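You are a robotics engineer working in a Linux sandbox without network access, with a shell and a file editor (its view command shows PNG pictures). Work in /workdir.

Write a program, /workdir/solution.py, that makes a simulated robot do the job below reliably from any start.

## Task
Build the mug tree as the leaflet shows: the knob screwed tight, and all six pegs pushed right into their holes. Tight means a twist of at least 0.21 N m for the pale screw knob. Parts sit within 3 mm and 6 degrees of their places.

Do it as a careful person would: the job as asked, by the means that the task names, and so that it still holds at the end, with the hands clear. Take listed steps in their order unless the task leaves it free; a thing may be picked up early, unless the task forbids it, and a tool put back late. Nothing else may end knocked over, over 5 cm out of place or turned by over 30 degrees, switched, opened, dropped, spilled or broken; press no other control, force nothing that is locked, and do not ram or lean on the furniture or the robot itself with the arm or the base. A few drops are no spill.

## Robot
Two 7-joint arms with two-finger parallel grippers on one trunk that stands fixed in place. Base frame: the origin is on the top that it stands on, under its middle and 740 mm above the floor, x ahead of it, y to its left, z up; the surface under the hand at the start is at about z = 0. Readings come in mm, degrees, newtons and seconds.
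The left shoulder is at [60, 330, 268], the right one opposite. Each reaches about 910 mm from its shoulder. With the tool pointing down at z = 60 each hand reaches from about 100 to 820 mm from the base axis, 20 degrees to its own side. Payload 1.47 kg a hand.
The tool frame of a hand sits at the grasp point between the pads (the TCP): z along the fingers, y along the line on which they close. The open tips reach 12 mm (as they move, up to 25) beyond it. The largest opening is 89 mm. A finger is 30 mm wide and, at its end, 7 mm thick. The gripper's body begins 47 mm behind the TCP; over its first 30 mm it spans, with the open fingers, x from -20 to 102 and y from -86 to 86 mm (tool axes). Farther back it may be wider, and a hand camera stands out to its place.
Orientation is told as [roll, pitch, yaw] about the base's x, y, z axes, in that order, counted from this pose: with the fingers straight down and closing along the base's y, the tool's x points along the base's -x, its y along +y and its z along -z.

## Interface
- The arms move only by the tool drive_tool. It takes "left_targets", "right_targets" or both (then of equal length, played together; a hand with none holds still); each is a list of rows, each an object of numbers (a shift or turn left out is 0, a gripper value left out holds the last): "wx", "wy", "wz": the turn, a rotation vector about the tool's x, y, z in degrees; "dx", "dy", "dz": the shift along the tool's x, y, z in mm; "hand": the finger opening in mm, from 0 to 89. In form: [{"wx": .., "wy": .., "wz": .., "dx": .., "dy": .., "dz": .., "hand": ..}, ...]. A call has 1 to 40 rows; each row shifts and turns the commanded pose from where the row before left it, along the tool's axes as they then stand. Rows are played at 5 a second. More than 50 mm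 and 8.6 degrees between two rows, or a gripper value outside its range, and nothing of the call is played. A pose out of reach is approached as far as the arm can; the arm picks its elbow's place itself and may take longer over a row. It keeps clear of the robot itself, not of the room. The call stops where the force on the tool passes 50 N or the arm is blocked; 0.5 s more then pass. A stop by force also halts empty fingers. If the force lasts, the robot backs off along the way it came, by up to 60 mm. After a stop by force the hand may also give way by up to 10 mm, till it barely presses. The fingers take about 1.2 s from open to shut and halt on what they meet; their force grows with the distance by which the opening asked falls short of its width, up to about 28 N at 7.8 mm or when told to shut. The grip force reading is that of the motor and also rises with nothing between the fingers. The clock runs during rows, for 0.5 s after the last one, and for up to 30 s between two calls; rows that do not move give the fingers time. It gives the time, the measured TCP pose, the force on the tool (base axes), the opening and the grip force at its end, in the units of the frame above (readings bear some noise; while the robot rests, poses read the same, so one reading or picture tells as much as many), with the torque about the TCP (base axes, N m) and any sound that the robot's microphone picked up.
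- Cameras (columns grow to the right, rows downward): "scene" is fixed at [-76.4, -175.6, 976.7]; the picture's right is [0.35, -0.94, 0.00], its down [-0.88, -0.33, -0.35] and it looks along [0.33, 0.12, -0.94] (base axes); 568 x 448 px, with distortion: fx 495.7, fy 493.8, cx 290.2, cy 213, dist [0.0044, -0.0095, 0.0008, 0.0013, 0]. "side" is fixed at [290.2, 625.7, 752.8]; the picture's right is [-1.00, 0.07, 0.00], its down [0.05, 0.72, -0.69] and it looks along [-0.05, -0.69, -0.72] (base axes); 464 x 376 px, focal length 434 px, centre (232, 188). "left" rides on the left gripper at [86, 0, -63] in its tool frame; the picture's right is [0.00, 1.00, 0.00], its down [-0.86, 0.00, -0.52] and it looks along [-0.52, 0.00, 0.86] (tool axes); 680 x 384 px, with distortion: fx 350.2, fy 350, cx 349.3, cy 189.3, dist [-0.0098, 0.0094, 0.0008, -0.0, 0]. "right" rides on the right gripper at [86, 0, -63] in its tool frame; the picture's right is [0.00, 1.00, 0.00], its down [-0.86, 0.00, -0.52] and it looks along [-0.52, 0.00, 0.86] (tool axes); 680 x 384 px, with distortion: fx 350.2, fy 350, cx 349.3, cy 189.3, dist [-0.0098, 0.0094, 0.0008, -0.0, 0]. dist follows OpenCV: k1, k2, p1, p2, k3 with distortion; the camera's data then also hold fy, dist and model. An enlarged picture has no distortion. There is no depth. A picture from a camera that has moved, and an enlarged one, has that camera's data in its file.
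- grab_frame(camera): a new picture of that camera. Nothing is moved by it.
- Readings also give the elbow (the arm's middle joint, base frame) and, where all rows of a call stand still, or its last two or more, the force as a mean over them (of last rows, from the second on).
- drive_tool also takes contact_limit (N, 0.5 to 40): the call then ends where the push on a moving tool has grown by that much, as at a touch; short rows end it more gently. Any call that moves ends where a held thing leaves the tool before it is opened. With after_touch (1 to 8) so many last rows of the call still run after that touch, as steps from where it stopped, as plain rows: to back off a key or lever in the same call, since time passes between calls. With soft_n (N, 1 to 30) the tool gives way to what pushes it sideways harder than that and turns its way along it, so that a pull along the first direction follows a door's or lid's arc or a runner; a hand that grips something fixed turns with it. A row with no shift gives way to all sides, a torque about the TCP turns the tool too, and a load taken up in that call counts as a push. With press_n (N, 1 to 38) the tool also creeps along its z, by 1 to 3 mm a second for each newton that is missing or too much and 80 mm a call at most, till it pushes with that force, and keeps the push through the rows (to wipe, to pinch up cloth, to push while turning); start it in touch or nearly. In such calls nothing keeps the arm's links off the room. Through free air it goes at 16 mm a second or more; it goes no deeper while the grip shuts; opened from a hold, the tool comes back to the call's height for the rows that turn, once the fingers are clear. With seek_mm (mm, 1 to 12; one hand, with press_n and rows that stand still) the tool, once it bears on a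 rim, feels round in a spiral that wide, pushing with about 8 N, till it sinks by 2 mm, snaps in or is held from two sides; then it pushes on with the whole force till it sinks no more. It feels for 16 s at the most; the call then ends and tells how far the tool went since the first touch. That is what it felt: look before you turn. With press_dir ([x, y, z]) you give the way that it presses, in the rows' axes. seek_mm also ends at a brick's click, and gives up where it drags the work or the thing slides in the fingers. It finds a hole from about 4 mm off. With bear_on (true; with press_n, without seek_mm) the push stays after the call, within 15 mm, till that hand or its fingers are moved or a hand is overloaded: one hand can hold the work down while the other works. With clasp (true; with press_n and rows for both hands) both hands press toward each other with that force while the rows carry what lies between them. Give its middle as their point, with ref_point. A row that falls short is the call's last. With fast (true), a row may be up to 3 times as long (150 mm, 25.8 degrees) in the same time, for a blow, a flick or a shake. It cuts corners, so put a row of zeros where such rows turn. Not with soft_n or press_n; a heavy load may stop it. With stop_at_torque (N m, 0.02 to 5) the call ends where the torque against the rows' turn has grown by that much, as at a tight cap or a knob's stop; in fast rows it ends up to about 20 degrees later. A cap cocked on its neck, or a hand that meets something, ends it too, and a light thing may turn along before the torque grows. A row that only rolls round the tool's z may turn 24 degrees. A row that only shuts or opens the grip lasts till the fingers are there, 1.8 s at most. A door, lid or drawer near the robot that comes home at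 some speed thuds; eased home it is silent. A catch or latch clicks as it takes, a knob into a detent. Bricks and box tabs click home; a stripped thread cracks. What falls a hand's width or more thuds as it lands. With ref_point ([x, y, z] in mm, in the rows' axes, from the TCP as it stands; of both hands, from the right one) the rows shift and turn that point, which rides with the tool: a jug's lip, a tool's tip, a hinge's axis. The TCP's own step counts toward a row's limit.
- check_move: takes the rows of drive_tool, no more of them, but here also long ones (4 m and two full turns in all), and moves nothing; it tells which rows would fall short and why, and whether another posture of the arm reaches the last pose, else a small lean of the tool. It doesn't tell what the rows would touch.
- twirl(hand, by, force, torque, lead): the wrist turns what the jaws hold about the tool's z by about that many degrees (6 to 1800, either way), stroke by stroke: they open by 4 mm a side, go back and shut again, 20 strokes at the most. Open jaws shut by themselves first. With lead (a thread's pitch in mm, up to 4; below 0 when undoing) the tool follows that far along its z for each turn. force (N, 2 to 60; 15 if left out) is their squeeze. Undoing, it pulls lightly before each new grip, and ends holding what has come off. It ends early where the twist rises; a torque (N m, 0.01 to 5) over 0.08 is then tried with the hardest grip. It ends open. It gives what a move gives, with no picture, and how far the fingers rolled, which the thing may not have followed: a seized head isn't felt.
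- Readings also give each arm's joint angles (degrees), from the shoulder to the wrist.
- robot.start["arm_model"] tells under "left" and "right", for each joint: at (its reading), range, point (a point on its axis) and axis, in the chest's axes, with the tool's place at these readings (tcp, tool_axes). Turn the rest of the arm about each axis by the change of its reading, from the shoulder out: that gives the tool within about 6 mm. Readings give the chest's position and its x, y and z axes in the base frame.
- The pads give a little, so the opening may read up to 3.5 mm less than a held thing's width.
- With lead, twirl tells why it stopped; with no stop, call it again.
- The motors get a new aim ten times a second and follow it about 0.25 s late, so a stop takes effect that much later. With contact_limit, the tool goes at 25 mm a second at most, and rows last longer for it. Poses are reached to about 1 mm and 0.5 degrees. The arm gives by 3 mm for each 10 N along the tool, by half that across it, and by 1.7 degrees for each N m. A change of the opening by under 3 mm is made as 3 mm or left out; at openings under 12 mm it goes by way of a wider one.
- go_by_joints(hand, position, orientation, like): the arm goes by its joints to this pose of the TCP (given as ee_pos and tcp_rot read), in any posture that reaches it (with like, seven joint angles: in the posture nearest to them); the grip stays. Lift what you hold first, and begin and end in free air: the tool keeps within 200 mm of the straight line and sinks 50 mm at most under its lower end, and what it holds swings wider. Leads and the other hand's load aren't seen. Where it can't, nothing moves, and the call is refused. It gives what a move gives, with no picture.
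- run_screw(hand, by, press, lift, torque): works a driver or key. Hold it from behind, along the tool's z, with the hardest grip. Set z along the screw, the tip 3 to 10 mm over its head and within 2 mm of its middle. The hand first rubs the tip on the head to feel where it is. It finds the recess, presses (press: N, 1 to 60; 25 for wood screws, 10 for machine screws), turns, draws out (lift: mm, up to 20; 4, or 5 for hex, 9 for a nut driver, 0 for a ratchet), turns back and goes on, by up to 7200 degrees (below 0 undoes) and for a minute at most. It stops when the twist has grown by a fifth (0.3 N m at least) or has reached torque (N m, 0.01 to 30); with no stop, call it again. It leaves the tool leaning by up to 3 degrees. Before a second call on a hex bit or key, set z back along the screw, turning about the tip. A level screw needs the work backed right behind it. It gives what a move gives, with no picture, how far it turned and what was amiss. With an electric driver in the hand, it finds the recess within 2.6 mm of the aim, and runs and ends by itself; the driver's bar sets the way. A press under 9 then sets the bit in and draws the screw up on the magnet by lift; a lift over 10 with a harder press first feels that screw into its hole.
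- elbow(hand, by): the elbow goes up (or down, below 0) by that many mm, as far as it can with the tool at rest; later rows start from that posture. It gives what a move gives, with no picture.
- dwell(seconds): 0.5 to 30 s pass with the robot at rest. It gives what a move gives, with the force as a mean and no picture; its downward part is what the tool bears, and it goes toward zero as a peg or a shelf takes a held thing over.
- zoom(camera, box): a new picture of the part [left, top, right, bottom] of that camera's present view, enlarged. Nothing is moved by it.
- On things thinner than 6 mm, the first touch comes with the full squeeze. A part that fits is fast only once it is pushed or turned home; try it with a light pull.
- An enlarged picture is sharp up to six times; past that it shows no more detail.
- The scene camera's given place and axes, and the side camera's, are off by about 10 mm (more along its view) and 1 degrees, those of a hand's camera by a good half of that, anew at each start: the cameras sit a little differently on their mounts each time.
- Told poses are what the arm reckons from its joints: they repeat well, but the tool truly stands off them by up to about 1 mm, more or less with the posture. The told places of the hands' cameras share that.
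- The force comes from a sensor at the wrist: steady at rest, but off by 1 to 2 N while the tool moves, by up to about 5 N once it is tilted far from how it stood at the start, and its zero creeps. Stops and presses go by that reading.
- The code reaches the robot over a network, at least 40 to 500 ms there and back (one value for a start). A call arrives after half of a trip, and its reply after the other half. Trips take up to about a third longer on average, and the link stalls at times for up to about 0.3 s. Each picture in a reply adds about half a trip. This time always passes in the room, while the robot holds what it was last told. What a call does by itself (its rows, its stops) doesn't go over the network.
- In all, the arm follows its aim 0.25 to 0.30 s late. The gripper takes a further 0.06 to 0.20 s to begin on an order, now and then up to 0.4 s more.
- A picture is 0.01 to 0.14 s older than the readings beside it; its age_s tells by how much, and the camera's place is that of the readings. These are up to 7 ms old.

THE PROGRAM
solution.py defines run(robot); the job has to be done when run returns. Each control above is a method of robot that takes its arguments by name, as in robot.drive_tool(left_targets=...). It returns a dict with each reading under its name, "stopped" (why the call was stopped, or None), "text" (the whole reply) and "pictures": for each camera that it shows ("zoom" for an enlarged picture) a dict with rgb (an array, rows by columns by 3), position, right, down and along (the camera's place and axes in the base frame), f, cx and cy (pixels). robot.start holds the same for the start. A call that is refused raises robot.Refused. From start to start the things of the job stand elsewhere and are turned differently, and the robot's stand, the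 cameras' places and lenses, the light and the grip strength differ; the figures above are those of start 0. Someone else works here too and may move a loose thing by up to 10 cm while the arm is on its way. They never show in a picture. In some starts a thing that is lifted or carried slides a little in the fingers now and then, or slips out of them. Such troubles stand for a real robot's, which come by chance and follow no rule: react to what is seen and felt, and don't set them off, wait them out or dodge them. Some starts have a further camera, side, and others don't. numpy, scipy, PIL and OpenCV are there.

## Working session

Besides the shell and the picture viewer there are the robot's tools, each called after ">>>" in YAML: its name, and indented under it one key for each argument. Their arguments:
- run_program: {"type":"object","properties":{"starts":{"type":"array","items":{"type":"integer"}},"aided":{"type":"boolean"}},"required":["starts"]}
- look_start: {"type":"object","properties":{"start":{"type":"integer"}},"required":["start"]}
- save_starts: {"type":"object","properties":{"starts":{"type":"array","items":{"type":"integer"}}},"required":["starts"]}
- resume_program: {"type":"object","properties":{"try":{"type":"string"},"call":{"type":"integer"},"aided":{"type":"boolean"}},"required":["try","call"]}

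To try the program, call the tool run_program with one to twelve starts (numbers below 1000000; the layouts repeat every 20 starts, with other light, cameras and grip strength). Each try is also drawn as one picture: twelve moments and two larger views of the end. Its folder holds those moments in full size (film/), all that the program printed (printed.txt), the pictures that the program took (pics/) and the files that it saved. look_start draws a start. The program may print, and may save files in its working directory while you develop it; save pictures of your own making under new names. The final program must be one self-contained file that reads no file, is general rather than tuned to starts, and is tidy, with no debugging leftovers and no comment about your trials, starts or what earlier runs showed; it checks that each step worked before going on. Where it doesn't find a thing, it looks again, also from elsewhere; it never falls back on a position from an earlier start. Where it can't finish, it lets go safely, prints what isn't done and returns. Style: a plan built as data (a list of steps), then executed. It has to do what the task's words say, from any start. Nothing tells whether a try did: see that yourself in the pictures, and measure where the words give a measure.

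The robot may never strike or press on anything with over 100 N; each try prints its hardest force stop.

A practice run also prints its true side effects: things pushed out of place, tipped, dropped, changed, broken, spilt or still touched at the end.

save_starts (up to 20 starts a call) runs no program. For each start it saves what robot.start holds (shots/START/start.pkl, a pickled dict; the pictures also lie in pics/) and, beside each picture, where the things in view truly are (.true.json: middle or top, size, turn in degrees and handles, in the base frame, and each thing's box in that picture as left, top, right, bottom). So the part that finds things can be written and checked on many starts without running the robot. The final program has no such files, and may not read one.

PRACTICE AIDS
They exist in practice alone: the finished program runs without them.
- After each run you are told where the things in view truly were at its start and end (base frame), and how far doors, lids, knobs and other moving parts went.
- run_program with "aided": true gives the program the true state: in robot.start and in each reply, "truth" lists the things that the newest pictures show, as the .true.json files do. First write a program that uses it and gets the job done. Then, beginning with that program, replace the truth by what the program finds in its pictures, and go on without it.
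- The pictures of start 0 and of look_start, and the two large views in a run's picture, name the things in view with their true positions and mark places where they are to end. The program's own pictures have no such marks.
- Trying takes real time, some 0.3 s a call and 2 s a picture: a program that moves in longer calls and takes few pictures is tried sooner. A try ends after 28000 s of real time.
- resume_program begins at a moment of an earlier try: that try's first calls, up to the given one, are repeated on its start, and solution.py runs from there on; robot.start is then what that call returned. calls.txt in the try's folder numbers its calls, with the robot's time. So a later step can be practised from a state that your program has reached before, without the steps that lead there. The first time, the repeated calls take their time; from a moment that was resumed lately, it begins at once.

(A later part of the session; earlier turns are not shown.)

```bash
cd /workdir; cat src/25_find.py src/30_room.py
```

```text
# ---------------------------------------------------------------- finding things

WORK_AREA = ((-90.0, -620.0), (720.0, 600.0))
BLOCK_TOP, SOCKET_FLOOR, SOCKET_PITCH = 28.0, 8.0, 48.0
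LEAFLET_WIDTH, LEAFLET_HEIGHT, LEAFLET_RUN, LEAFLET_DEPTH = 420.0, 265.0, 134.0, 193.0
LEAFLET_FACE = np.array([(run, side * LEAFLET_WIDTH / 2, z) for side in (-1, 1)
                         for run, z in ((0, 0), (LEAFLET_RUN, LEAFLET_HEIGHT))])


def grid(low, high, step):
    return np.array(list(itertools.product(*[np.arange(a, b + 1e-6, step) for a, b in zip(low, high)], [0.0])))


def table_tones(views):
    """The usual tones of the table in front of the robot, if these views of one camera show enough of it."""
    places = grid((120, -340), (460, 400), 10)
    tones = np.concatenate([view.sample(view.tones, view.project(places))[view.shows(places)] for view in views])
    return np.median(tones, 0) if len(tones) > 100 else None


def likeness(view, shape, R, places, floor=0.0):
    """How well a picture shows the shape, turned by R, at each place (0 to 1), and how much of it is in sight.

    What is less than `floor` up the shape's axis is taken as hidden.
    """
    profile = shape.profile[shape.profile[:, 1] >= floor]
    middle = places + R @ shape.middle
    sight = unit(middle - view.eye)
    side = unit(np.cross(sight, R[:, 2]))
    ways = heading(np.arange(0, 360, 22.5))
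    ways = ways[:, :1] * side[:, None] + ways[:, 1:2] * np.cross(sight, side)[:, None]
    local = ways @ R
    r, z = np.moveaxis(profile[np.argmax(np.stack([norm(local[..., :2]), local[..., 2]], -1) @ profile.T, -1)], -1, 0)
    rim = (r[..., None] * unit(local * [1, 1, 0]) + z[..., None] * UP) @ R.T + places[:, None]
    heights = np.tile(np.linspace(profile[0, 1], shape.height, 6)[1:-1], 2)
    flanks = side[:, None] * np.repeat([1, -1], 4)[:, None]
    spine = places[:, None] + heights[:, None] * R[:, 2]
    rim = np.concatenate([rim, spine + flanks * np.interp(heights, *profile.T[::-1])[:, None]], 1)
    core = np.concatenate([0.5 * (rim[:, :16] + middle[:, None]), spine], 1)
    step = np.concatenate([ways, flanks], 1) * max(3.0, shape.radius / 14)
    inner, outer, core = view.project(rim - step), view.project(rim + step), view.project(core)
    weight = np.ones(rim.shape[:2])
    weight[:, 16:] = np.clip(shape.height * norm(np.cross(sight, R[:, 2])) / shape.radius / 2 - 0.7, 0, 2)[:, None]
    shown = view.sample(view.clear, inner) * view.sample(view.clear, outer) * weight
    own = view.colours[shape.colour]
    score = view.sample(own, inner) * (0.4 + 0.6 * view.sample(own, core)) * (1 - view.sample(own, outer))
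    return (score * shown).sum(1) / (shown.sum(1) + 1e-6), shown.sum(1) / weight.sum(1)


def standing(shape):
    """The frame of the shape as it stands over the origin; pegs stand in the sockets of their block."""
    return pose(UP * SOCKET_FLOOR * (shape is PEG))


def lying(shape, yaw):
    """The frame of the shape as it lies with its middle over the origin."""
    return pose_with(shape.middle, UP * min(shape.radius, 7.8 if shape is PEG else 99), swing(UP, heading(yaw)))


def evidence(views, shape, frame, places):
    """How well all the pictures agree that the shape rests like this at each place."""
    floor = BLOCK_TOP - SOCKET_FLOOR if shape is PEG and frame[2, 2] > 0.9 else 0.0
    scores, shown = np.array([likeness(view, shape, frame[:3, :3], places + frame[:3, 3], floor)
                              for view in views]).transpose(1, 0, 2)
    weights = np.clip(2 * shown - 0.6, 0, 1)
    return (scores * weights).sum(0) / (weights.sum(0) + 0.12), weights.sum(0)


def presence(view, thing):
    """How much of the thing's own colour a view shows on its axis."""
    spine = apply(thing.frame, UP * np.linspace(0.3, 0.9, 7)[:, None] * thing.shape.height)
    spine = spine[view.shows(spine)]
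    return view.sample(view.colours[thing.shape.colour], view.project(spine)).mean() if len(spine) else 0.0


def candidates(views, shape, frames, places, most):
    """The places and ways of resting at which the shape shows best, as pairs of score and thing."""
    middles = places + apply(frames[0], shape.middle)
    hits = sum(view.sample(view.colours[shape.colour] * view.clear, view.project(middles)) for view in views)
    places = places[hits > 0.4 * np.maximum(sum(view.shows(middles) for view in views), 1)]
    if not len(places):
        return []
    scores = np.array([evidence(views, shape, frame, places)[0] for frame in frames])
    best, found = scores.max(0), []
    while len(found) < most and best.max() > 0.2:
        k = np.argmax(best)
        found.append((best[k], Thing(shape, shifted(frames[np.argmax(scores[:, k])], places[k]))))
        best[norm(places - places[k]) < max(1.5 * shape.radius, 22)] = 0
    return found


def settle(views, thing, reach=4.0, hiding=()):
    """The thing where its edges show it to rest, and how well they agree."""
    spread = (reach, reach, 0, 0, 0, 0) if thing.upright else (reach, reach, 0, 0, 0, 8)
    found = fit(views, [thing], spread, hiding=[*hiding, *socket(thing)], reach=reach, holes=False)
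    return thing.moved(found.motion), found.agreement


def socket(thing):
    """The wood that hides the lower end of a peg that stands in its block."""
    stands = thing.shape is PEG and thing.upright
    return [Thing(Turned("block", "pale", [(12, 0), (12, BLOCK_TOP - SOCKET_FLOOR)]), thing.frame)] if stands else []


def find_parts(views, wanted, places, may_lie):
    """As many of each shape as are wanted and can be seen, each blot of colour taken for one thing only."""
    rated = []
    for shape, count in wanted.items():
        ways = [[standing(shape)]]
        if shape in may_lie:
            ways.append([lying(shape, yaw) for yaw in range(0, 360, 10 if shape is PEG else 20)])
        for frames in ways:
            for score, thing in candidates(views, shape, frames, places, count + 2):
                thing, agreement = settle(views, thing)
                rated.append((0.6 * score + 0.4 * agreement, thing))
    in_block = [thing for _, thing in rated if socket(thing)]
    for k, (score, thing) in enumerate(rated):
        if thing in in_block:
            neighbours = sum(abs(norm(thing.place - other.place) - SOCKET_PITCH) < 4 for other in in_block)
            rated[k] = score + 0.1 * min(neighbours, 2), thing
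    found = []
    for score, thing in sorted(rated, key=lambda pair: -pair[0]):
        alone = all(norm((thing.middle - other.middle)[:2]) > thing.shape.radius + other.shape.radius for other in found)
        if score > 0.42 and alone and sum(other.shape is thing.shape for other in found) < wanted[thing.shape]:
            found.append(thing)
    return found


def find_foot(views):
    rated = []
    for score, disc in candidates(views, DISC, [np.eye(4)], grid(*WORK_AREA, 7), 3):
        foot, agreement = settle(views, Thing(FOOT, disc.frame), 7.0)
        rated.append((score + agreement, foot))
    score, foot = max(rated, key=lambda pair: pair[0], default=(0, None))
    return foot if score > 0.7 else None


def find_mallet(views, places):
    rated = candidates(views, MALLET_HEAD, [np.eye(4)], places, 1)
    return [Thing(MALLET, head.frame) for score, head in rated if score > 0.35]


def find_leaflet(views):
    """The frame of the leaflet's stand: at the middle of its front edge, x pointing away from the reader."""
    slope = unit([LEAFLET_RUN, 0, LEAFLET_HEIGHT])
    half = np.array([LEAFLET_WIDTH, np.hypot(LEAFLET_RUN, LEAFLET_HEIGHT)]) / 2
    border = np.array([point for s in np.linspace(-0.85, 0.85, 5) for end in (-1, 1) for point in ((s, end), (end, s))])
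    papers = [cv2.morphologyEx(view.colours["paper"], cv2.MORPH_CLOSE, np.ones((9, 9))) for view in views]
    trials = [(yaw, grid((300, -200), (850, 750), 25)) for yaw in range(-75, 76, 7)]
    for margin in (25.0, 9.0):
        rated = []
        for yaw, places in trials:
            flat = [border * half + np.where(np.abs(border) == 1, border, 0) * way * margin for way in (-1, 1)]
            inner, outer = ((points[:, :1] * [0, 1, 0] + (points[:, 1:] + half[1]) * slope) @ rotation(UP * yaw).T
                            + places[:, None] for points in flat)
            votes = 0
            for view, paper in zip(views, papers):
                a, b = view.project(inner), view.project(outer)
                votes += (view.sample(view.clear, a) * view.sample(view.clear, b)
                          * (view.sample(paper, a) * (1 - view.sample(paper, b)) - 0.3)).sum(1)
            rated.append((votes.max(), yaw, places[np.argmax(votes)]))
        votes, yaw, place = max(rated, key=lambda item: item[0])
        trials = [(yaw + turn, grid(place[:2] - 35, place[:2] + 35, 5)) for turn in range(-10, 11, 2)]
    return pose(place, rotation(UP * yaw)) if votes > 4 else None


def find_wall(views):
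    """The brick wall behind the table, as the level unit vector toward it and its distance; or None."""
    points, votes = [], []
    for view in views:
        pixels = grid((4, 4), view.size - 5, 5)[:, :2]
        floor = view.on_plane(pixels)
        vote = np.minimum(view.sample(cv2.blur(view.colours["red"], (17, 17)), pixels), 0.7) - 0.35
        points.append(floor)
        votes.append(vote * view.sample(view.clear, pixels) * (norm(floor - view.eye) < 3000))
    points, votes = np.concatenate(points), np.concatenate(votes)
    rated = []
    for way in heading(np.arange(-90, 91, 2.0)):
        beyond = np.cumsum(np.histogram(np.minimum(points @ way, 1499), 240, (300, 1500), weights=votes)[0][::-1])[::-1]
        rated.append((beyond.max(), way, 300 + 5.0 * np.argmax(beyond)))
    votes, way, distance = max(rated, key=lambda item: item[0])
    return (way, distance) if votes > 12 else None


def hole_yaw(views, hub, guess=None):
    """The hub turned so that its holes lie on the dark spots that the pictures show, and how dark those are."""
    turns = np.arange(-60, 60, 2.0) if guess is None else np.arange(-guess, guess + 1, 1.0)
    angles = (turns[:, None] + HOLE_BEARINGS).ravel()
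    around = heading(np.arange(0, 360, 45.0))
    inner, outer = (apply(hub.frame, [hole_rim(angle, around * scale) for angle in angles]) for scale in (0.5, 1.6))
    votes = 0
    for view in views:
        bright = np.ascontiguousarray(view.tones[..., 2])
        a, b = view.project(inner), view.project(outer)
        facing = np.sum(unit(view.eye - inner.mean(1)) * (heading(angles) @ hub.frame[:3, :3].T), 1)
        darker = np.clip(view.sample(bright, b) - view.sample(bright, a), -0.5, 0.7) * view.sample(view.clear, b)
        votes += ((np.median(darker, 1) + darker.mean(1)) / 2 * np.clip(5 * facing - 0.5, 0, 1)).reshape(-1, 3).sum(1)
    return Thing(HUB, hub.frame @ pose(np.zeros(3), rotation(UP * turns[np.argmax(votes)]))), votes.max()


def measure_holes(view, hub, guess, hiding=()):
    """The hub, whose place is known, turned exactly as the rims of its holes show."""
    hub, _ = hole_yaw([view], hub, guess)
    trials = [Thing(HUB, hub.frame @ upright(0, turn)) for turn in (-4, 0, 4)]
    fits = [(fit([view], [trial], (0.5, 0.5, 0.5, 0, 0, 2), trial.frame, hiding, 1.5), trial) for trial in trials]
    found, trial = max(fits, key=lambda pair: pair[0].agreement)
    return trial.moved(found.motion)


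# ---------------------------------------------------------------- routes

TRUNK = [(0, 0, 54, 0, 115), (45, 0, 42, 70, 115), (-75, 0, 45, 70, 115), (-25, 0, 40, 100, 250),
         (-65, 0, 42, 250, 400), (-110, 0, 45, 400, 560), (-150, 0, 45, 560, 720)]
CRUISE_HEIGHTS = (0.0, 210.0, 330.0, 410.0)
NEEDED_GAP, AMPLE_GAP = 4.0, 28.0


@dataclass
class Obstacles:
    """Upright cylinders (x, y, radius, bottom, top), balls, the leaflet's frame and the wall."""
    cylinders: list = field(default_factory=list)
    balls: list = field(default_factory=list)
    leaflet: np.ndarray = None
    wall: tuple = None

    def gap(self, balls):
        """How far each of these balls is from the nearest obstacle."""
        x, y, z, radius = np.moveaxis(balls.astype(np.float32), -1, 0)
        gap = z + np.float32(NEEDED_GAP - 1)
        gap = np.where(gap - radius > NEEDED_GAP + 6, 3 * gap - 2 * (radius + NEEDED_GAP + 6), gap)
        for cx, cy, r, bottom, top in np.float32(self.cylinders):
            out, over = np.hypot(x - cx, y - cy) - r, np.maximum(z - top, bottom - z)
            gap = np.minimum(gap, np.hypot(np.maximum(out, 0), np.maximum(over, 0))
                             + np.minimum(np.maximum(out, over), 0))
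        for cx, cy, cz, r in np.float32(self.balls):
            gap = np.minimum(gap, np.sqrt((x - cx) ** 2 + (y - cy) ** 2 + (z - cz) ** 2) - r)
        if self.leaflet is not None:
            depth, side, _ = np.moveaxis(apply(inverse(self.leaflet), balls[..., :3]), -1, 0)
            face = unit([-LEAFLET_HEIGHT, LEAFLET_RUN]) @ [depth.ravel(), z.ravel()]
            stand = np.max([face.reshape(z.shape), z - LEAFLET_HEIGHT, np.abs(side) - LEAFLET_WIDTH / 2], 0)
            gap = np.minimum(gap, np.minimum(stand - 4, LEAFLET_DEPTH + 10 - depth))
        if self.wall is not None:
            gap = np.minimum(gap, self.wall[1] - 15 - balls[..., :3] @ self.wall[0])
        return gap - radius


def arc(start, goal, centre, long_way, count):
    """Poses that swing about the shoulder from start to goal, the tool turning one way round or the other."""
    s = np.arange(1, count + 1) / count
    a, b = start[:3, 3] - centre, goal[:3, 3] - centre
    radius = norm(a[:2]) + s * (norm(b[:2]) - norm(a[:2]))
    path = np.tile(np.eye(4), (count, 1, 1))
    path[:, :3, 3] = centre + radius[:, None] * heading(bearing(a) + s * wrap(bearing(b) - bearing(a)))
    path[:, 2, 3] = start[2, 3] + s * (goal[2, 3] - start[2, 3])
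    quaternion = Rotation.from_matrix(goal[:3, :3] @ start[:3, :3].T).as_quat()
    twist = wrap(2 * np.degrees(np.arctan2(quaternion[2], quaternion[3])))
    rest = rotation_vector(rotation(-UP * twist) @ goal[:3, :3] @ start[:3, :3].T)
    twist -= 360 * np.sign(twist) * long_way
    path[:, :3, :3] = rotation(s[:, None] * UP * twist) @ rotation(s[:, None] * rest) @ start[:3, :3]
    return path


@dataclass
class Choices:
    """Manoeuvres (poses joined by straight moves) of which any one will do, and the things they may come close to."""
    manoeuvres: list
    close_to: list = ()
    costs: list = None


@dataclass
class Route:
    """A way to the first pose of a manoeuvre, the room along it, and the posture in which the manoeuvre ends."""
    choice: int
    path: np.ndarray
    gaps: np.ndarray
    work: np.ndarray
    joints: np.ndarray
    cost: float


class Planner:
    """Tries manoeuvres in thought, for reach and for room."""

    def __init__(self, arm, bench, opening=None, load=None, start=None):
        self.arm, self.linkage, self.bench = arm, arm.linkage, bench
        self.start, self.joints = start or (arm.aim, arm.joints)
        self.bare = hand_balls(arm.opening if opening is None else opening)
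        self.loaded = np.r_[self.bare, load.balls()] if load else self.bare

    def gaps(self, balls, paths, postures, obstacles):
        """The room that is left to the arm and to these balls of its hand, at each pose of each path."""
        hand = np.einsum("nkij,sj->nksi", paths[..., :3, :3], balls[:, :3]) + paths[..., None, :3, 3]
        hand = np.concatenate([hand, np.broadcast_to(balls[:, 3:], hand.shape[:-1] + (1,))], -1)
        links = self.linkage.balls(postures.reshape(-1, 7)).reshape(paths.shape[:2] + (9, 4))
        gap = obstacles.gap(np.concatenate([hand, links[:, :, :6]], 2)).min(-1)
        base = Obstacles([(*self.linkage.shoulder[:2], 58.0, 0.0, 200.0)]).gap(hand).min(-1)
        apart = norm(hand[:, :, :6, None, :3] - links[:, :, None, 6:, :3])
        own = (apart - hand[:, :, :6, None, 3] - links[:, :, None, 6:, 3]).min((-1, -2))
        return np.minimum(np.minimum(gap, base), own + 8)

    def slack(self, postures):
        return np.minimum(postures - self.linkage.low, self.linkage.high - postures).min(-1)

    def routes(self, choices, alone=False, away=()):
        """Routes that work, the best first; if need be, as if the arm were `alone` and some things `away`."""
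        mover = None if alone else self.arm
        obstacles, near = (self.bench.obstacles(mover, [*away, *more]) for more in ((), choices.close_to))
        ways, works, picks = [], [], []
        for choice, poses in enumerate(choices.manoeuvres):
            work = np.concatenate([poses[0][None]] + [line(a, b, 6) for a, b in zip(poses, poses[1:])])
            floor = -1.0
            for height in CRUISE_HEIGHTS:
                over = [shifted(T, UP * max(0.0, height - T[2, 3])) for T in (self.start, poses[0])]
                if over[0][2, 3] + over[1][2, 3] < floor + 30:
                    continue
                floor = over[0][2, 3] + over[1][2, 3]
                for long_way in (False, True):
                    swing_round = arc(over[0], over[1], self.linkage.shoulder, long_way, 22)
                    if lengths(over[0], swing_round)[1].sum() < 325:
                        ways.append(np.concatenate([line(self.start, over[0], 6), swing_round,
                                                    line(over[1], poses[0], 7)]))
                        works.append(work)
                        picks.append(choice)
        if not ways:
            return []
        ways, works = np.array(ways), np.array(works)
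        count = ways.shape[1]
        postures, short = self.linkage.follow(self.joints, np.concatenate([ways, works], 1))
        slack = self.slack(postures)
        jerk = np.abs(np.diff(postures, axis=1)).max((1, 2))
        least_slack = min(2.0, self.slack(self.joints) - 0.5)
        good = np.flatnonzero((short.max(1) < 2.5) & (slack[:, :count].min(1) > least_slack)
                              & (slack[:, count:].min(1) > 4) & (jerk < 32))
        if not len(good):
            return []
        on_way = self.gaps(self.loaded, ways[good], postures[good, :count], obstacles)
        at_work = self.gaps(self.bare, works[good], postures[good, count:], near).min(1)
        here = self.gaps(self.loaded, self.start[None, None], self.joints[None, None], obstacles)[0, 0]
        found = []
        for k, gaps, work_gap in zip(good, on_way, at_work):
            shifts, turns = lengths(self.start, ways[k])
            run = np.cumsum(shifts + 2 * turns)
            wanted = np.minimum(min(here - 2, NEEDED_GAP) + run / 8, NEEDED_GAP + (run[-1] - run) / 8).clip(None, 20)
            if work_gap < NEEDED_GAP or (gaps < np.minimum(wanted, (wanted + NEEDED_GAP) / 2)).any():
                continue
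            cost = np.maximum(shifts / ROW_SHIFT, turns / ROW_TURN).sum() / 5
            cost += 0.4 * max(0, AMPLE_GAP - work_gap) + 2 * max(0, (wanted - gaps).max())
            cost += 0.15 * max(0, 30 - slack[k, count:].min()) + 0.1 * max(0, jerk[k] - 15)
            cost += 0.05 * max(0, 35 - postures[k, count:, 3].min()) + 0.03 * max(0, abs(postures[k, -1, 2]) - 45)
            cost += 0 if choices.costs is None else choices.costs[picks[k]]
            found.append(Route(picks[k], ways[k], gaps, works[k], postures[k, -1], float(cost)))
        return sorted(found, key=lambda route: route.cost)
```

```bash
cd /workdir; cat src/40_bench.py src/50_hands.py
```

```text
# ---------------------------------------------------------------- what stands where

KIT = {HUB: 2, SPACER: 1, COLLAR: 1, KNOB: 1, PEG: 6}
UNSEEN_TABLE = (280.0, 0.0, 520.0, 0.0, 285.0)
SWEEP = [(112, 345, 408), (72, 310, 450)]  # the room that a hand needs to turn the knob: radius, bottom, top


class Camera:
    """A hand's camera, with its true place on the hand and the tones in which it shows the table."""

    def __init__(self, arm):
        self.arm, self.rig = arm, arm.rig
        self.mount, self.table = pose(CAMERA_PLACE, CAMERA_AXES), None

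    def look(self, point=None, size=None):
        """A new view; with a point, an enlarged one that shows `size` mm round it from top to bottom."""
        arm = self.arm
        frame, in_way = arm.pose @ self.mount, self.rig.other(arm).balls()
        if point is None:
            picture = self.rig.call("grab_frame", camera=arm.side)["pictures"][arm.side]
        else:
            lens = self.rig.robot.start["pictures"][arm.side]
            whole, local = np.array(lens["rgb"].shape[1::-1]), apply(inverse(frame), point)
            half = whole / 2 * np.clip(size * lens["f"] / local[2] / whole[1], 1 / 6, 0.99)
            middle = np.clip(local[:2] / local[2] * lens["f"] + [lens["cx"], lens["cy"]], half, whole - half)
            box = np.r_[middle - half, middle + half].round().astype(int).tolist()
            picture = self.rig.call("zoom", camera=arm.side, box=box)["pictures"]["zoom"]
            in_way = in_way[norm(in_way[:, :3] - frame[:3, 3]) < norm(local)]
        return View(picture, frame, self.table, arm.pose, arm.opening, in_way)

    def calibrate(self, views):
        """Works out the camera's place and the table's tones from its first views, and puts those views right."""
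        mount, agreement = camera_mount(views)
        if agreement < 0.4:
            raise Trouble(f"the {self.arm.side} camera does not show its fingers clearly")
        self.mount = mount
        for view in views:
            view.frame = view.tool @ mount
        self.table = table_tones(views)
        for view in views:
            view.table = self.table


class Bench:
    """What is known about the things on the table."""

    def __init__(self, rig):
        self.rig = rig
        self.leaflet = self.wall = self.foot = self.rod = None
        self.stack, self.pegs, self.loose, self.bystanders = [], [], [], []
        self.sockets, self.mirages = [], []
        self.overviews = self.start_views()
        self.place_scenery(self.overviews)

    @property
    def tree(self):
        return [self.foot, self.rod, *self.stack, *self.pegs] if self.foot else []

    @property
    def hubs(self):
        return [part for part in self.stack if part.shape is HUB]

    def move_tree(self, motion):
        for part in self.tree:
            part.frame = motion @ part.frame

    def obstacles(self, arm=None, without=()):
        """All that is in the way of this arm; without an arm, the robot's arms are left out."""
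        found = Obstacles(TRUNK + [(x, y, 35, 0, BLOCK_TOP) for x, y, _ in self.sockets], [], self.leaflet, self.wall)
        if self.foot is None:
            found.cylinders.append(UNSEEN_TABLE)
        for thing in [*self.tree, *self.loose, *self.bystanders]:
            if thing not in without:
                found.cylinders += thing.cylinders() if thing.upright else []
                found.balls += [] if thing.upright else list(thing.balls())
        if arm:
            other = self.rig.other(arm)
            found.balls += list(other.balls())
            if other.duty == "screwing":
                found.cylinders += [(*self.foot.place[:2], *tier) for tier in SWEEP]
        return found

    def start_views(self):
        """The pictures of the start that show enough of the table to tell its tones."""
        views = []
        for name, picture in self.rig.robot.start["pictures"].items():
            own = [(arm.pose, arm.opening) for arm in self.rig.arms if arm.side == name] or [(None, None)]
            arms = np.concatenate([arm.balls() for arm in self.rig.arms if arm.side != name])
            view = View(picture, told_frame(picture), None, *own[0], arms)
            view.table = table_tones([view])
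            if view.table is not None:
                views.append(view)
        return views

    def place_scenery(self, views):
        """Finds the leaflet and the wall, and leaves the leaflet's pictures of the parts out of these views."""
        leaflet = find_leaflet(views)
        self.leaflet = self.leaflet if leaflet is None else leaflet
        for view in views if self.leaflet is not None else ():
            view.paint(view.clear, apply(self.leaflet, LEAFLET_FACE), 0.0)
        self.wall = find_wall(views) or self.wall

    def wanted(self):
        """How many of each shape should be loose on the table."""
        used = [*self.stack, *self.pegs, *[arm.load for arm in self.rig.arms if arm.load]]
        return {shape: count - sum(part.shape is shape for part in used) for shape, count in KIT.items()}

    def missing(self):
        return [shape for shape, count in self.wanted().items() if sum(t.shape is shape for t in self.loose) < count]

    def places(self, step):
        """Where a loose thing might rest."""
        places = grid(*WORK_AREA, step)
        solid = Obstacles(TRUNK + [(*arm.linkage.shoulder[:2], 55, 0, 99) for arm in self.rig.arms], wall=self.wall)
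        solid.cylinders += [(*place[:2], 12, 0, 99) for place in self.mirages]
        solid.cylinders += [tier for thing in [self.foot, *self.bystanders] for tier in thing.cylinders()]
        return places[solid.gap(np.c_[places + UP * 10, np.zeros(len(places))]) > 4]

    def take_stock(self, views, may_lie):
        """Finds everything anew in views from above. What none of them shows is taken to be where it was."""
        self.place_scenery(self.overviews + views)
        self.overviews = []
        self.place_foot(views)
        self.bystanders = find_mallet(views, self.places(8)) or self.bystanders
        for view, part in itertools.product(views, self.stack + self.pegs):
            view.paint(view.clear, apply(part.frame, part.shape.rings().reshape(-1, 3)), 0.0)
        unseen = [thing for thing in self.loose if not any(view.shows(thing.middle) for view in views)]
        wanted = {shape: count - sum(t.shape is shape for t in unseen) for shape, count in self.wanted().items()}
        self.loose = unseen + find_parts(views, {s: n for s, n in wanted.items() if n > 0}, self.places(4), may_lie)
        for thing in self.loose:
            if thing.shape is HUB and thing.upright:
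                thing.frame = hole_yaw(views, thing)[0].frame
        standing_pegs = [thing.place for thing in self.loose if socket(thing)]
        self.sockets = standing_pegs + [old for old in self.sockets if all(norm(old - new) > 8 for new in standing_pegs)]

    def place_foot(self, views):
        foot = find_foot(views)
        if foot and self.foot:
            self.move_tree(pose(foot.place - self.foot.place))
        elif foot:
            self.foot, self.rod = foot, Thing(ROD, foot.frame)
        elif self.foot is None:
            raise Lost("the foot is not to be seen")

    def confirm(self, view, thing, reach):
        """Measures a loose thing in a close view. Returns the motion from where it was thought to be."""
        others = [other for other in [*self.loose, *self.tree] if other is not thing]
        found, agreement = settle([view], thing, reach, others)
        if agreement < 0.4 or presence(view, found) < 0.25:
            raise Lost(f"the {thing.shape.name} is not where it was")
        motion, thing.frame = found.frame @ inverse(thing.frame), found.frame
        return motion

    def measure_tree(self, views, parts, reach, hiding=()):
        """Moves the tree to where these views show these parts of it."""
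        others = [part for part in self.tree if part not in parts]
        found = fit(views, parts, (reach, reach, 1, 0, 0, 0), None, [*others, *hiding], reach, holes=False)
        if found.agreement < 0.4 or found.count < 20:
            raise Lost("the tree is not where it was")
        self.move_tree(pose(found.motion[:3, 3] * [1, 1, 0]))

    def measure_hub(self, view, hub, shift, turn, hiding=()):
        """A hub on the rod as a view from its side shows it; it may be off by about this shift and this turn."""
        others = [*[part for part in self.tree if part not in (hub, self.rod)], *hiding]
        found = fit([view], [hub], (shift, shift, 2, 0, 0, 0), None, others, shift, holes=False)
        if found.agreement < 0.4:
            raise Lost("a hub is not where it should be")
        return measure_holes(view, hub.moved(found.motion), turn, others)

    def free_spots(self, near, count=5):
        """Places of bare table in both arms' reach that have room round them, the nearest first."""
        places = grid((170, -220), (470, 260), 20)
        room = self.obstacles().gap(np.c_[places + UP * 30, np.zeros(len(places))])
        costs = norm(places - near) / 3 + np.abs(places[:, 1]) / 3 + 3 * np.maximum(110 - room, 0)
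        spots = []
        for k in np.argsort(costs):
            if room[k] > 48 and len(spots) < count and all(norm(places[k] - spot) > 70 for spot in spots):
                spots.append(places[k])
        return spots


# ---------------------------------------------------------------- going, looking, taking

HOVER, USUAL_COST = 95.0, 7.0
STATIONS = [(400, 230, 165, 20.0), (310, 130, 90, 55.0), (310, 350, 90, WIDE_OPEN)]  # x, y, yaw, opening; left arm
STATION_HEIGHT = 410.0


@dataclass
class Grip:
    """How a part is taken: where on its axis, how far the fingertips go past that point, and at what lean."""
    height: float
    depth: float
    width: float
    opening: float
    lean: float

    def at(self, thing, yaw, lean=None):
        """The tool's pose. Close to the table, it grips nearer to the fingers' low corner and less deep."""
        lean = self.lean if lean is None else lean
        point = apply(thing.frame, UP * self.height)
        room = (point[2] if thing.upright else thing.shape.radius) - 2.5
        sin, cos = abs(np.sin(np.radians(lean))), np.cos(np.radians(lean))
        aside = np.clip(15 - (room - 6 * cos) / (sin + 1e-6), 0, 8) if lean else 0.0
        depth = min(self.depth, (room - (15 - aside) * sin) / cos)
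        return pose_with([aside * np.sign(lean), 0, fingertip_reach(self.width) - depth], point, attitude(yaw, lean))

    def poses(self, thing, leans):
        yaws = np.arange(0, 360, 15) if thing.upright else bearing(thing.axis) + np.array([0, 180])
        return [self.at(thing, yaw, lean) for lean in leans for yaw in yaws]


GRIPS = {HUB: Grip(28, 11, 57.6, 82, 35), SPACER: Grip(28, 11, 35.5, 60, 35), COLLAR: Grip(10, 7, 35.6, 60, 0),
         KNOB: Grip(25, 13, 30.8, 55, 0), PEG: Grip(49, 7, 14.0, 30, 0)}


def picking(grasp):
    return [backed(grasp, HOVER), grasp, shifted(grasp, UP * 90)]


def withdrawn(T):
    """Where a hand goes once it has let go: straight up if it points down, else mostly outward."""
    outward = -T[:3, 2] * [1, 1, 0]
    return shifted(T, UP * 90 if norm(outward) < 0.3 else unit(outward) * 105 + UP * 25)


class Hands:
    """What the two arms can do with loose things."""

    def __init__(self, robot):
        self.rig = Rig(robot)
        self.bench = Bench(self.rig)
        self.cameras = {arm: Camera(arm) for arm in self.rig.arms}

    @property
    def free_arms(self):
        return [arm for arm in self.rig.arms if arm.duty in (None, "parked") and not arm.load]

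    def carrier(self, shape):
        return next((arm for arm in self.rig.arms if arm.load and arm.load.shape is shape), None)

    def travel(self, arm, choices, opening=None):
        """Takes the arm to the first pose of the best manoeuvre. Returns that one's index, or None if none works."""
        for route in Planner(arm, self.bench, opening, arm.load).routes(choices)[:8]:
            if arm.can_follow(np.concatenate([route.path, route.work])):
                arm.duty = None
                steps = np.clip(np.minimum(route.gaps, np.roll(route.gaps, -1)), 20, ROW_SHIFT)
                stopped = arm.follow(resample(arm.aim, route.path, steps), opening)
                if stopped:
                    raise Lost(f"the {arm.side} arm was stopped on its way")
                if not arm.is_at(route.path[-1], 8):
                    raise Trouble(f"the {arm.side} arm fell short")
                return route.choice
        return None

    def go(self, arm, choices, opening=None):
        """As travel, but with the other arm out of the way, and by way of its own parking place if need be."""
        self.park(self.rig.other(arm))
        choice = self.travel(arm, choices, opening)
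        if choice is None and arm.duty is None:
            self.park(arm)
            choice = self.travel(arm, choices, opening)
        if choice is None:
            raise NoWay(f"the {arm.side} arm finds no way")
        return choice

    def park(self, arm):
        """Takes an arm that has no duty up and out to its own side."""
        if arm.duty is None:
            side = np.sign(arm.linkage.shoulder[1])
            poses = [[pose([x, side * y, STATION_HEIGHT], attitude(side * yaw))] * 2
                     for x, y in ((320, 430), (300, 360), (220, 520)) for yaw in range(-270, -89, 45)]
            if self.travel(arm, Choices(poses, costs=np.repeat([0, 3, 3], 5))) is not None:
                arm.duty = "parked"
                arm.straighten()

    def views_from_above(self, arm, shift):
        """Views of the arm's half of the table, each at another opening of the fingers."""
        side, views = np.sign(arm.linkage.shoulder[1]), []
        changes = np.array(list(itertools.product((0, -50), (0, 50), (0, -20, 20))))
        for x, y, yaw, opening in STATIONS:
            poses = [[pose([x + dx + shift[0], side * (y + dy + shift[1]), STATION_HEIGHT],
                           attitude(side * (yaw + turn + shift[2]), -15))] * 2 for dx, dy, turn in changes]
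            self.park(self.rig.other(arm))
            if self.travel(arm, Choices(poses, costs=np.abs(changes) @ [0.1, 0.1, 0.2]), opening) is not None:
                views.append(self.cameras[arm].look())
        if self.cameras[arm].table is None:
            self.cameras[arm].calibrate(views)
        return views

    def survey(self, may_lie=tuple(KIT)):
        """Looks the table over with each free hand, from further places for as long as a part is missing."""
        views = []
        for shift in ((0, 0, 0), (70, 60, -40), (-70, -20, 40)):
            for arm in self.free_arms:
                views += self.views_from_above(arm, shift)
            if views:
                self.bench.take_stock(views, may_lie)
            if not self.bench.missing():
                return
            may_lie = tuple(KIT)

    def grasp_options(self, things, arms, leans, onward):
        """Yields arm, thing and grasp wherever one of the choices `onward(arm, load)` can follow, the best first."""
        alone = {arm: self.rig.other(arm).duty in (None, "parked") for arm in arms}
        queue = []
        for thing, arm in itertools.product(things, arms):
            grasps = GRIPS[thing.shape].poses(thing, leans)
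            choices = Choices([picking(grasp) for grasp in grasps], [thing])
            routes = Planner(arm, self.bench, GRIPS[thing.shape].opening).routes(choices, alone[arm])
            queue += [(route.cost + USUAL_COST, arm, thing, grasps[choice], route)
                      for choice, route in {route.choice: route for route in routes[::-1]}.items()]
        while queue:
            queue.sort(key=lambda option: -option[0])
            _, arm, thing, grasp, route = queue.pop()
            if route is None:
                yield arm, thing, grasp
                continue
            load = thing.moved(inverse(grasp))
            planner = Planner(arm, self.bench, GRIPS[thing.shape].width, load, (route.work[-1], route.joints))
            for best in planner.routes(onward(arm, load), alone[arm], [thing])[:1]:
                queue.append((route.cost + best.cost, arm, thing, grasp, None))

    def take_any(self, *what):
        """Takes a thing by the first of the grasp options that the robot can do. Returns the arm, or None."""
        for arm, thing, grasp in itertools.islice(self.grasp_options(*what), 12):
            with contextlib.suppress(NoWay):
                self.take(arm, thing, grasp)
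                return arm
        return None

    def take(self, arm, thing, grasp):
        """Looks at the thing from near, takes it and lifts it."""
        grip, camera = GRIPS[thing.shape], self.cameras[arm]
        self.go(arm, Choices([picking(grasp)], [thing]), grip.opening)
        grasp = self.bench.confirm(camera.look(), thing, 9) @ grasp
        arm.steer(backed(grasp, 62))
        blocked = arm.steer(backed(grasp, 10), contact_limit=5) or arm.steer(grasp, 5, contact_limit=5)
        try:
            if blocked and not arm.is_at(grasp):
                raise Lost(f"something is in the way to the {thing.shape.name}")
            self.bench.confirm(camera.look(), thing, 4)
            if abs(arm.set_fingers(0) - grip.width) > 4:
                raise Lost(f"the fingers did not close on the {thing.shape.name}")
        except Lost:
            arm.release(grip.opening)
            arm.move(backed(arm.aim, HOVER))
            raise
        load = thing.moved(inverse(arm.pose))
        arm.load = load.moved(pose([0, -load.middle[1], 0]))
        self.bench.loose.remove(thing)
        arm.move(shifted(arm.aim, UP * 30), 10)
        arm.move(shifted(arm.aim, UP * 60))

    def fetch(self, shape, arms, onward):
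        """Returns the arm that holds a part of this shape, ready for the choices `onward(arm, load)`."""
        for _ in range(3):
            if self.carrier(shape):
                return self.carrier(shape)
            things = sorted((thing for thing in self.bench.loose if thing.shape is shape),
                            key=lambda thing: norm(thing.place - self.bench.foot.place))
            if not things:
                raise Lost(f"no {shape.name} is to be seen")
            standing_up = [thing for thing in things if thing.upright]
            if not (self.take_any(standing_up, arms, [GRIPS[shape].lean], onward)
                    or shape is PEG and self.take_any(things, arms, [0, 20, -20], onward)):
                self.stand_within_reach(things)
        raise Trouble(f"the {shape.name} cannot be taken as it must be")

    def stand_within_reach(self, things):
        """Sets one of these things upright on a free spot in front of the robot."""
        leans = [0, 25, -25] if things[0].upright else [25, 15, -60, -70]
        spots = self.bench.free_spots(things[0].middle)
        arm = self.take_any(things[:1], self.free_arms, leans, lambda _, load: self.settings(load, spots))
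        if arm is None:
            raise NoWay(f"the {things[0].shape.name} is out of reach")
        self.set_down(arm, spots)

    @staticmethod
    def settings(load, spots):
        """Ways to stand a load on any of these spots."""
        ends = [upright(spot, yaw) @ inverse(load.frame) for spot in spots for yaw in range(0, 360, 30)]
        return Choices([[shifted(end, UP * 50), end, backed(end, 70)] for end in ends],
                       costs=np.repeat(0.7 * np.arange(len(spots)), 12))

    def set_down(self, arm, spots):
        choices = self.settings(arm.load, spots)
        base = choices.manoeuvres[self.go(arm, choices)][1] @ arm.load.frame
        self.measure_load(arm, [self.cameras[arm].look()])
        end = base @ inverse(arm.load.frame)
        arm.steer(shifted(end, UP * 15))
        arm.steer(shifted(end, -UP * 4), 4, contact_limit=3)
        thing = Thing(arm.load.shape, upright(arm.carried.place * [1, 1, 0], arm.carried.yaw))
        arm.release(GRIPS[thing.shape].opening)
        arm.move(backed(arm.aim, 70))
        self.bench.loose.append(thing)

    def measure_load(self, arm, views):
        """Sees how the load sits in the fingers, since it may have slid."""
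        views = [view.in_tool_frame() for view in views]
        pivot = pose(apply(arm.load.frame, UP * GRIPS[arm.load.shape].height))
        shifted_a_bit = fit(views, [arm.load], (1.5, 0.3, 1.5, 0.2, 0.2, 0.2), pivot, reach=3, holes=False)
        slid = fit(views, [arm.load], (5, 0.3, 5, 0.4, 6, 0.4), pivot, reach=12, holes=False)
        arm.load = arm.load.moved((slid if slid.agreement > shifted_a_bit.agreement + 0.06 else shifted_a_bit).motion)
```

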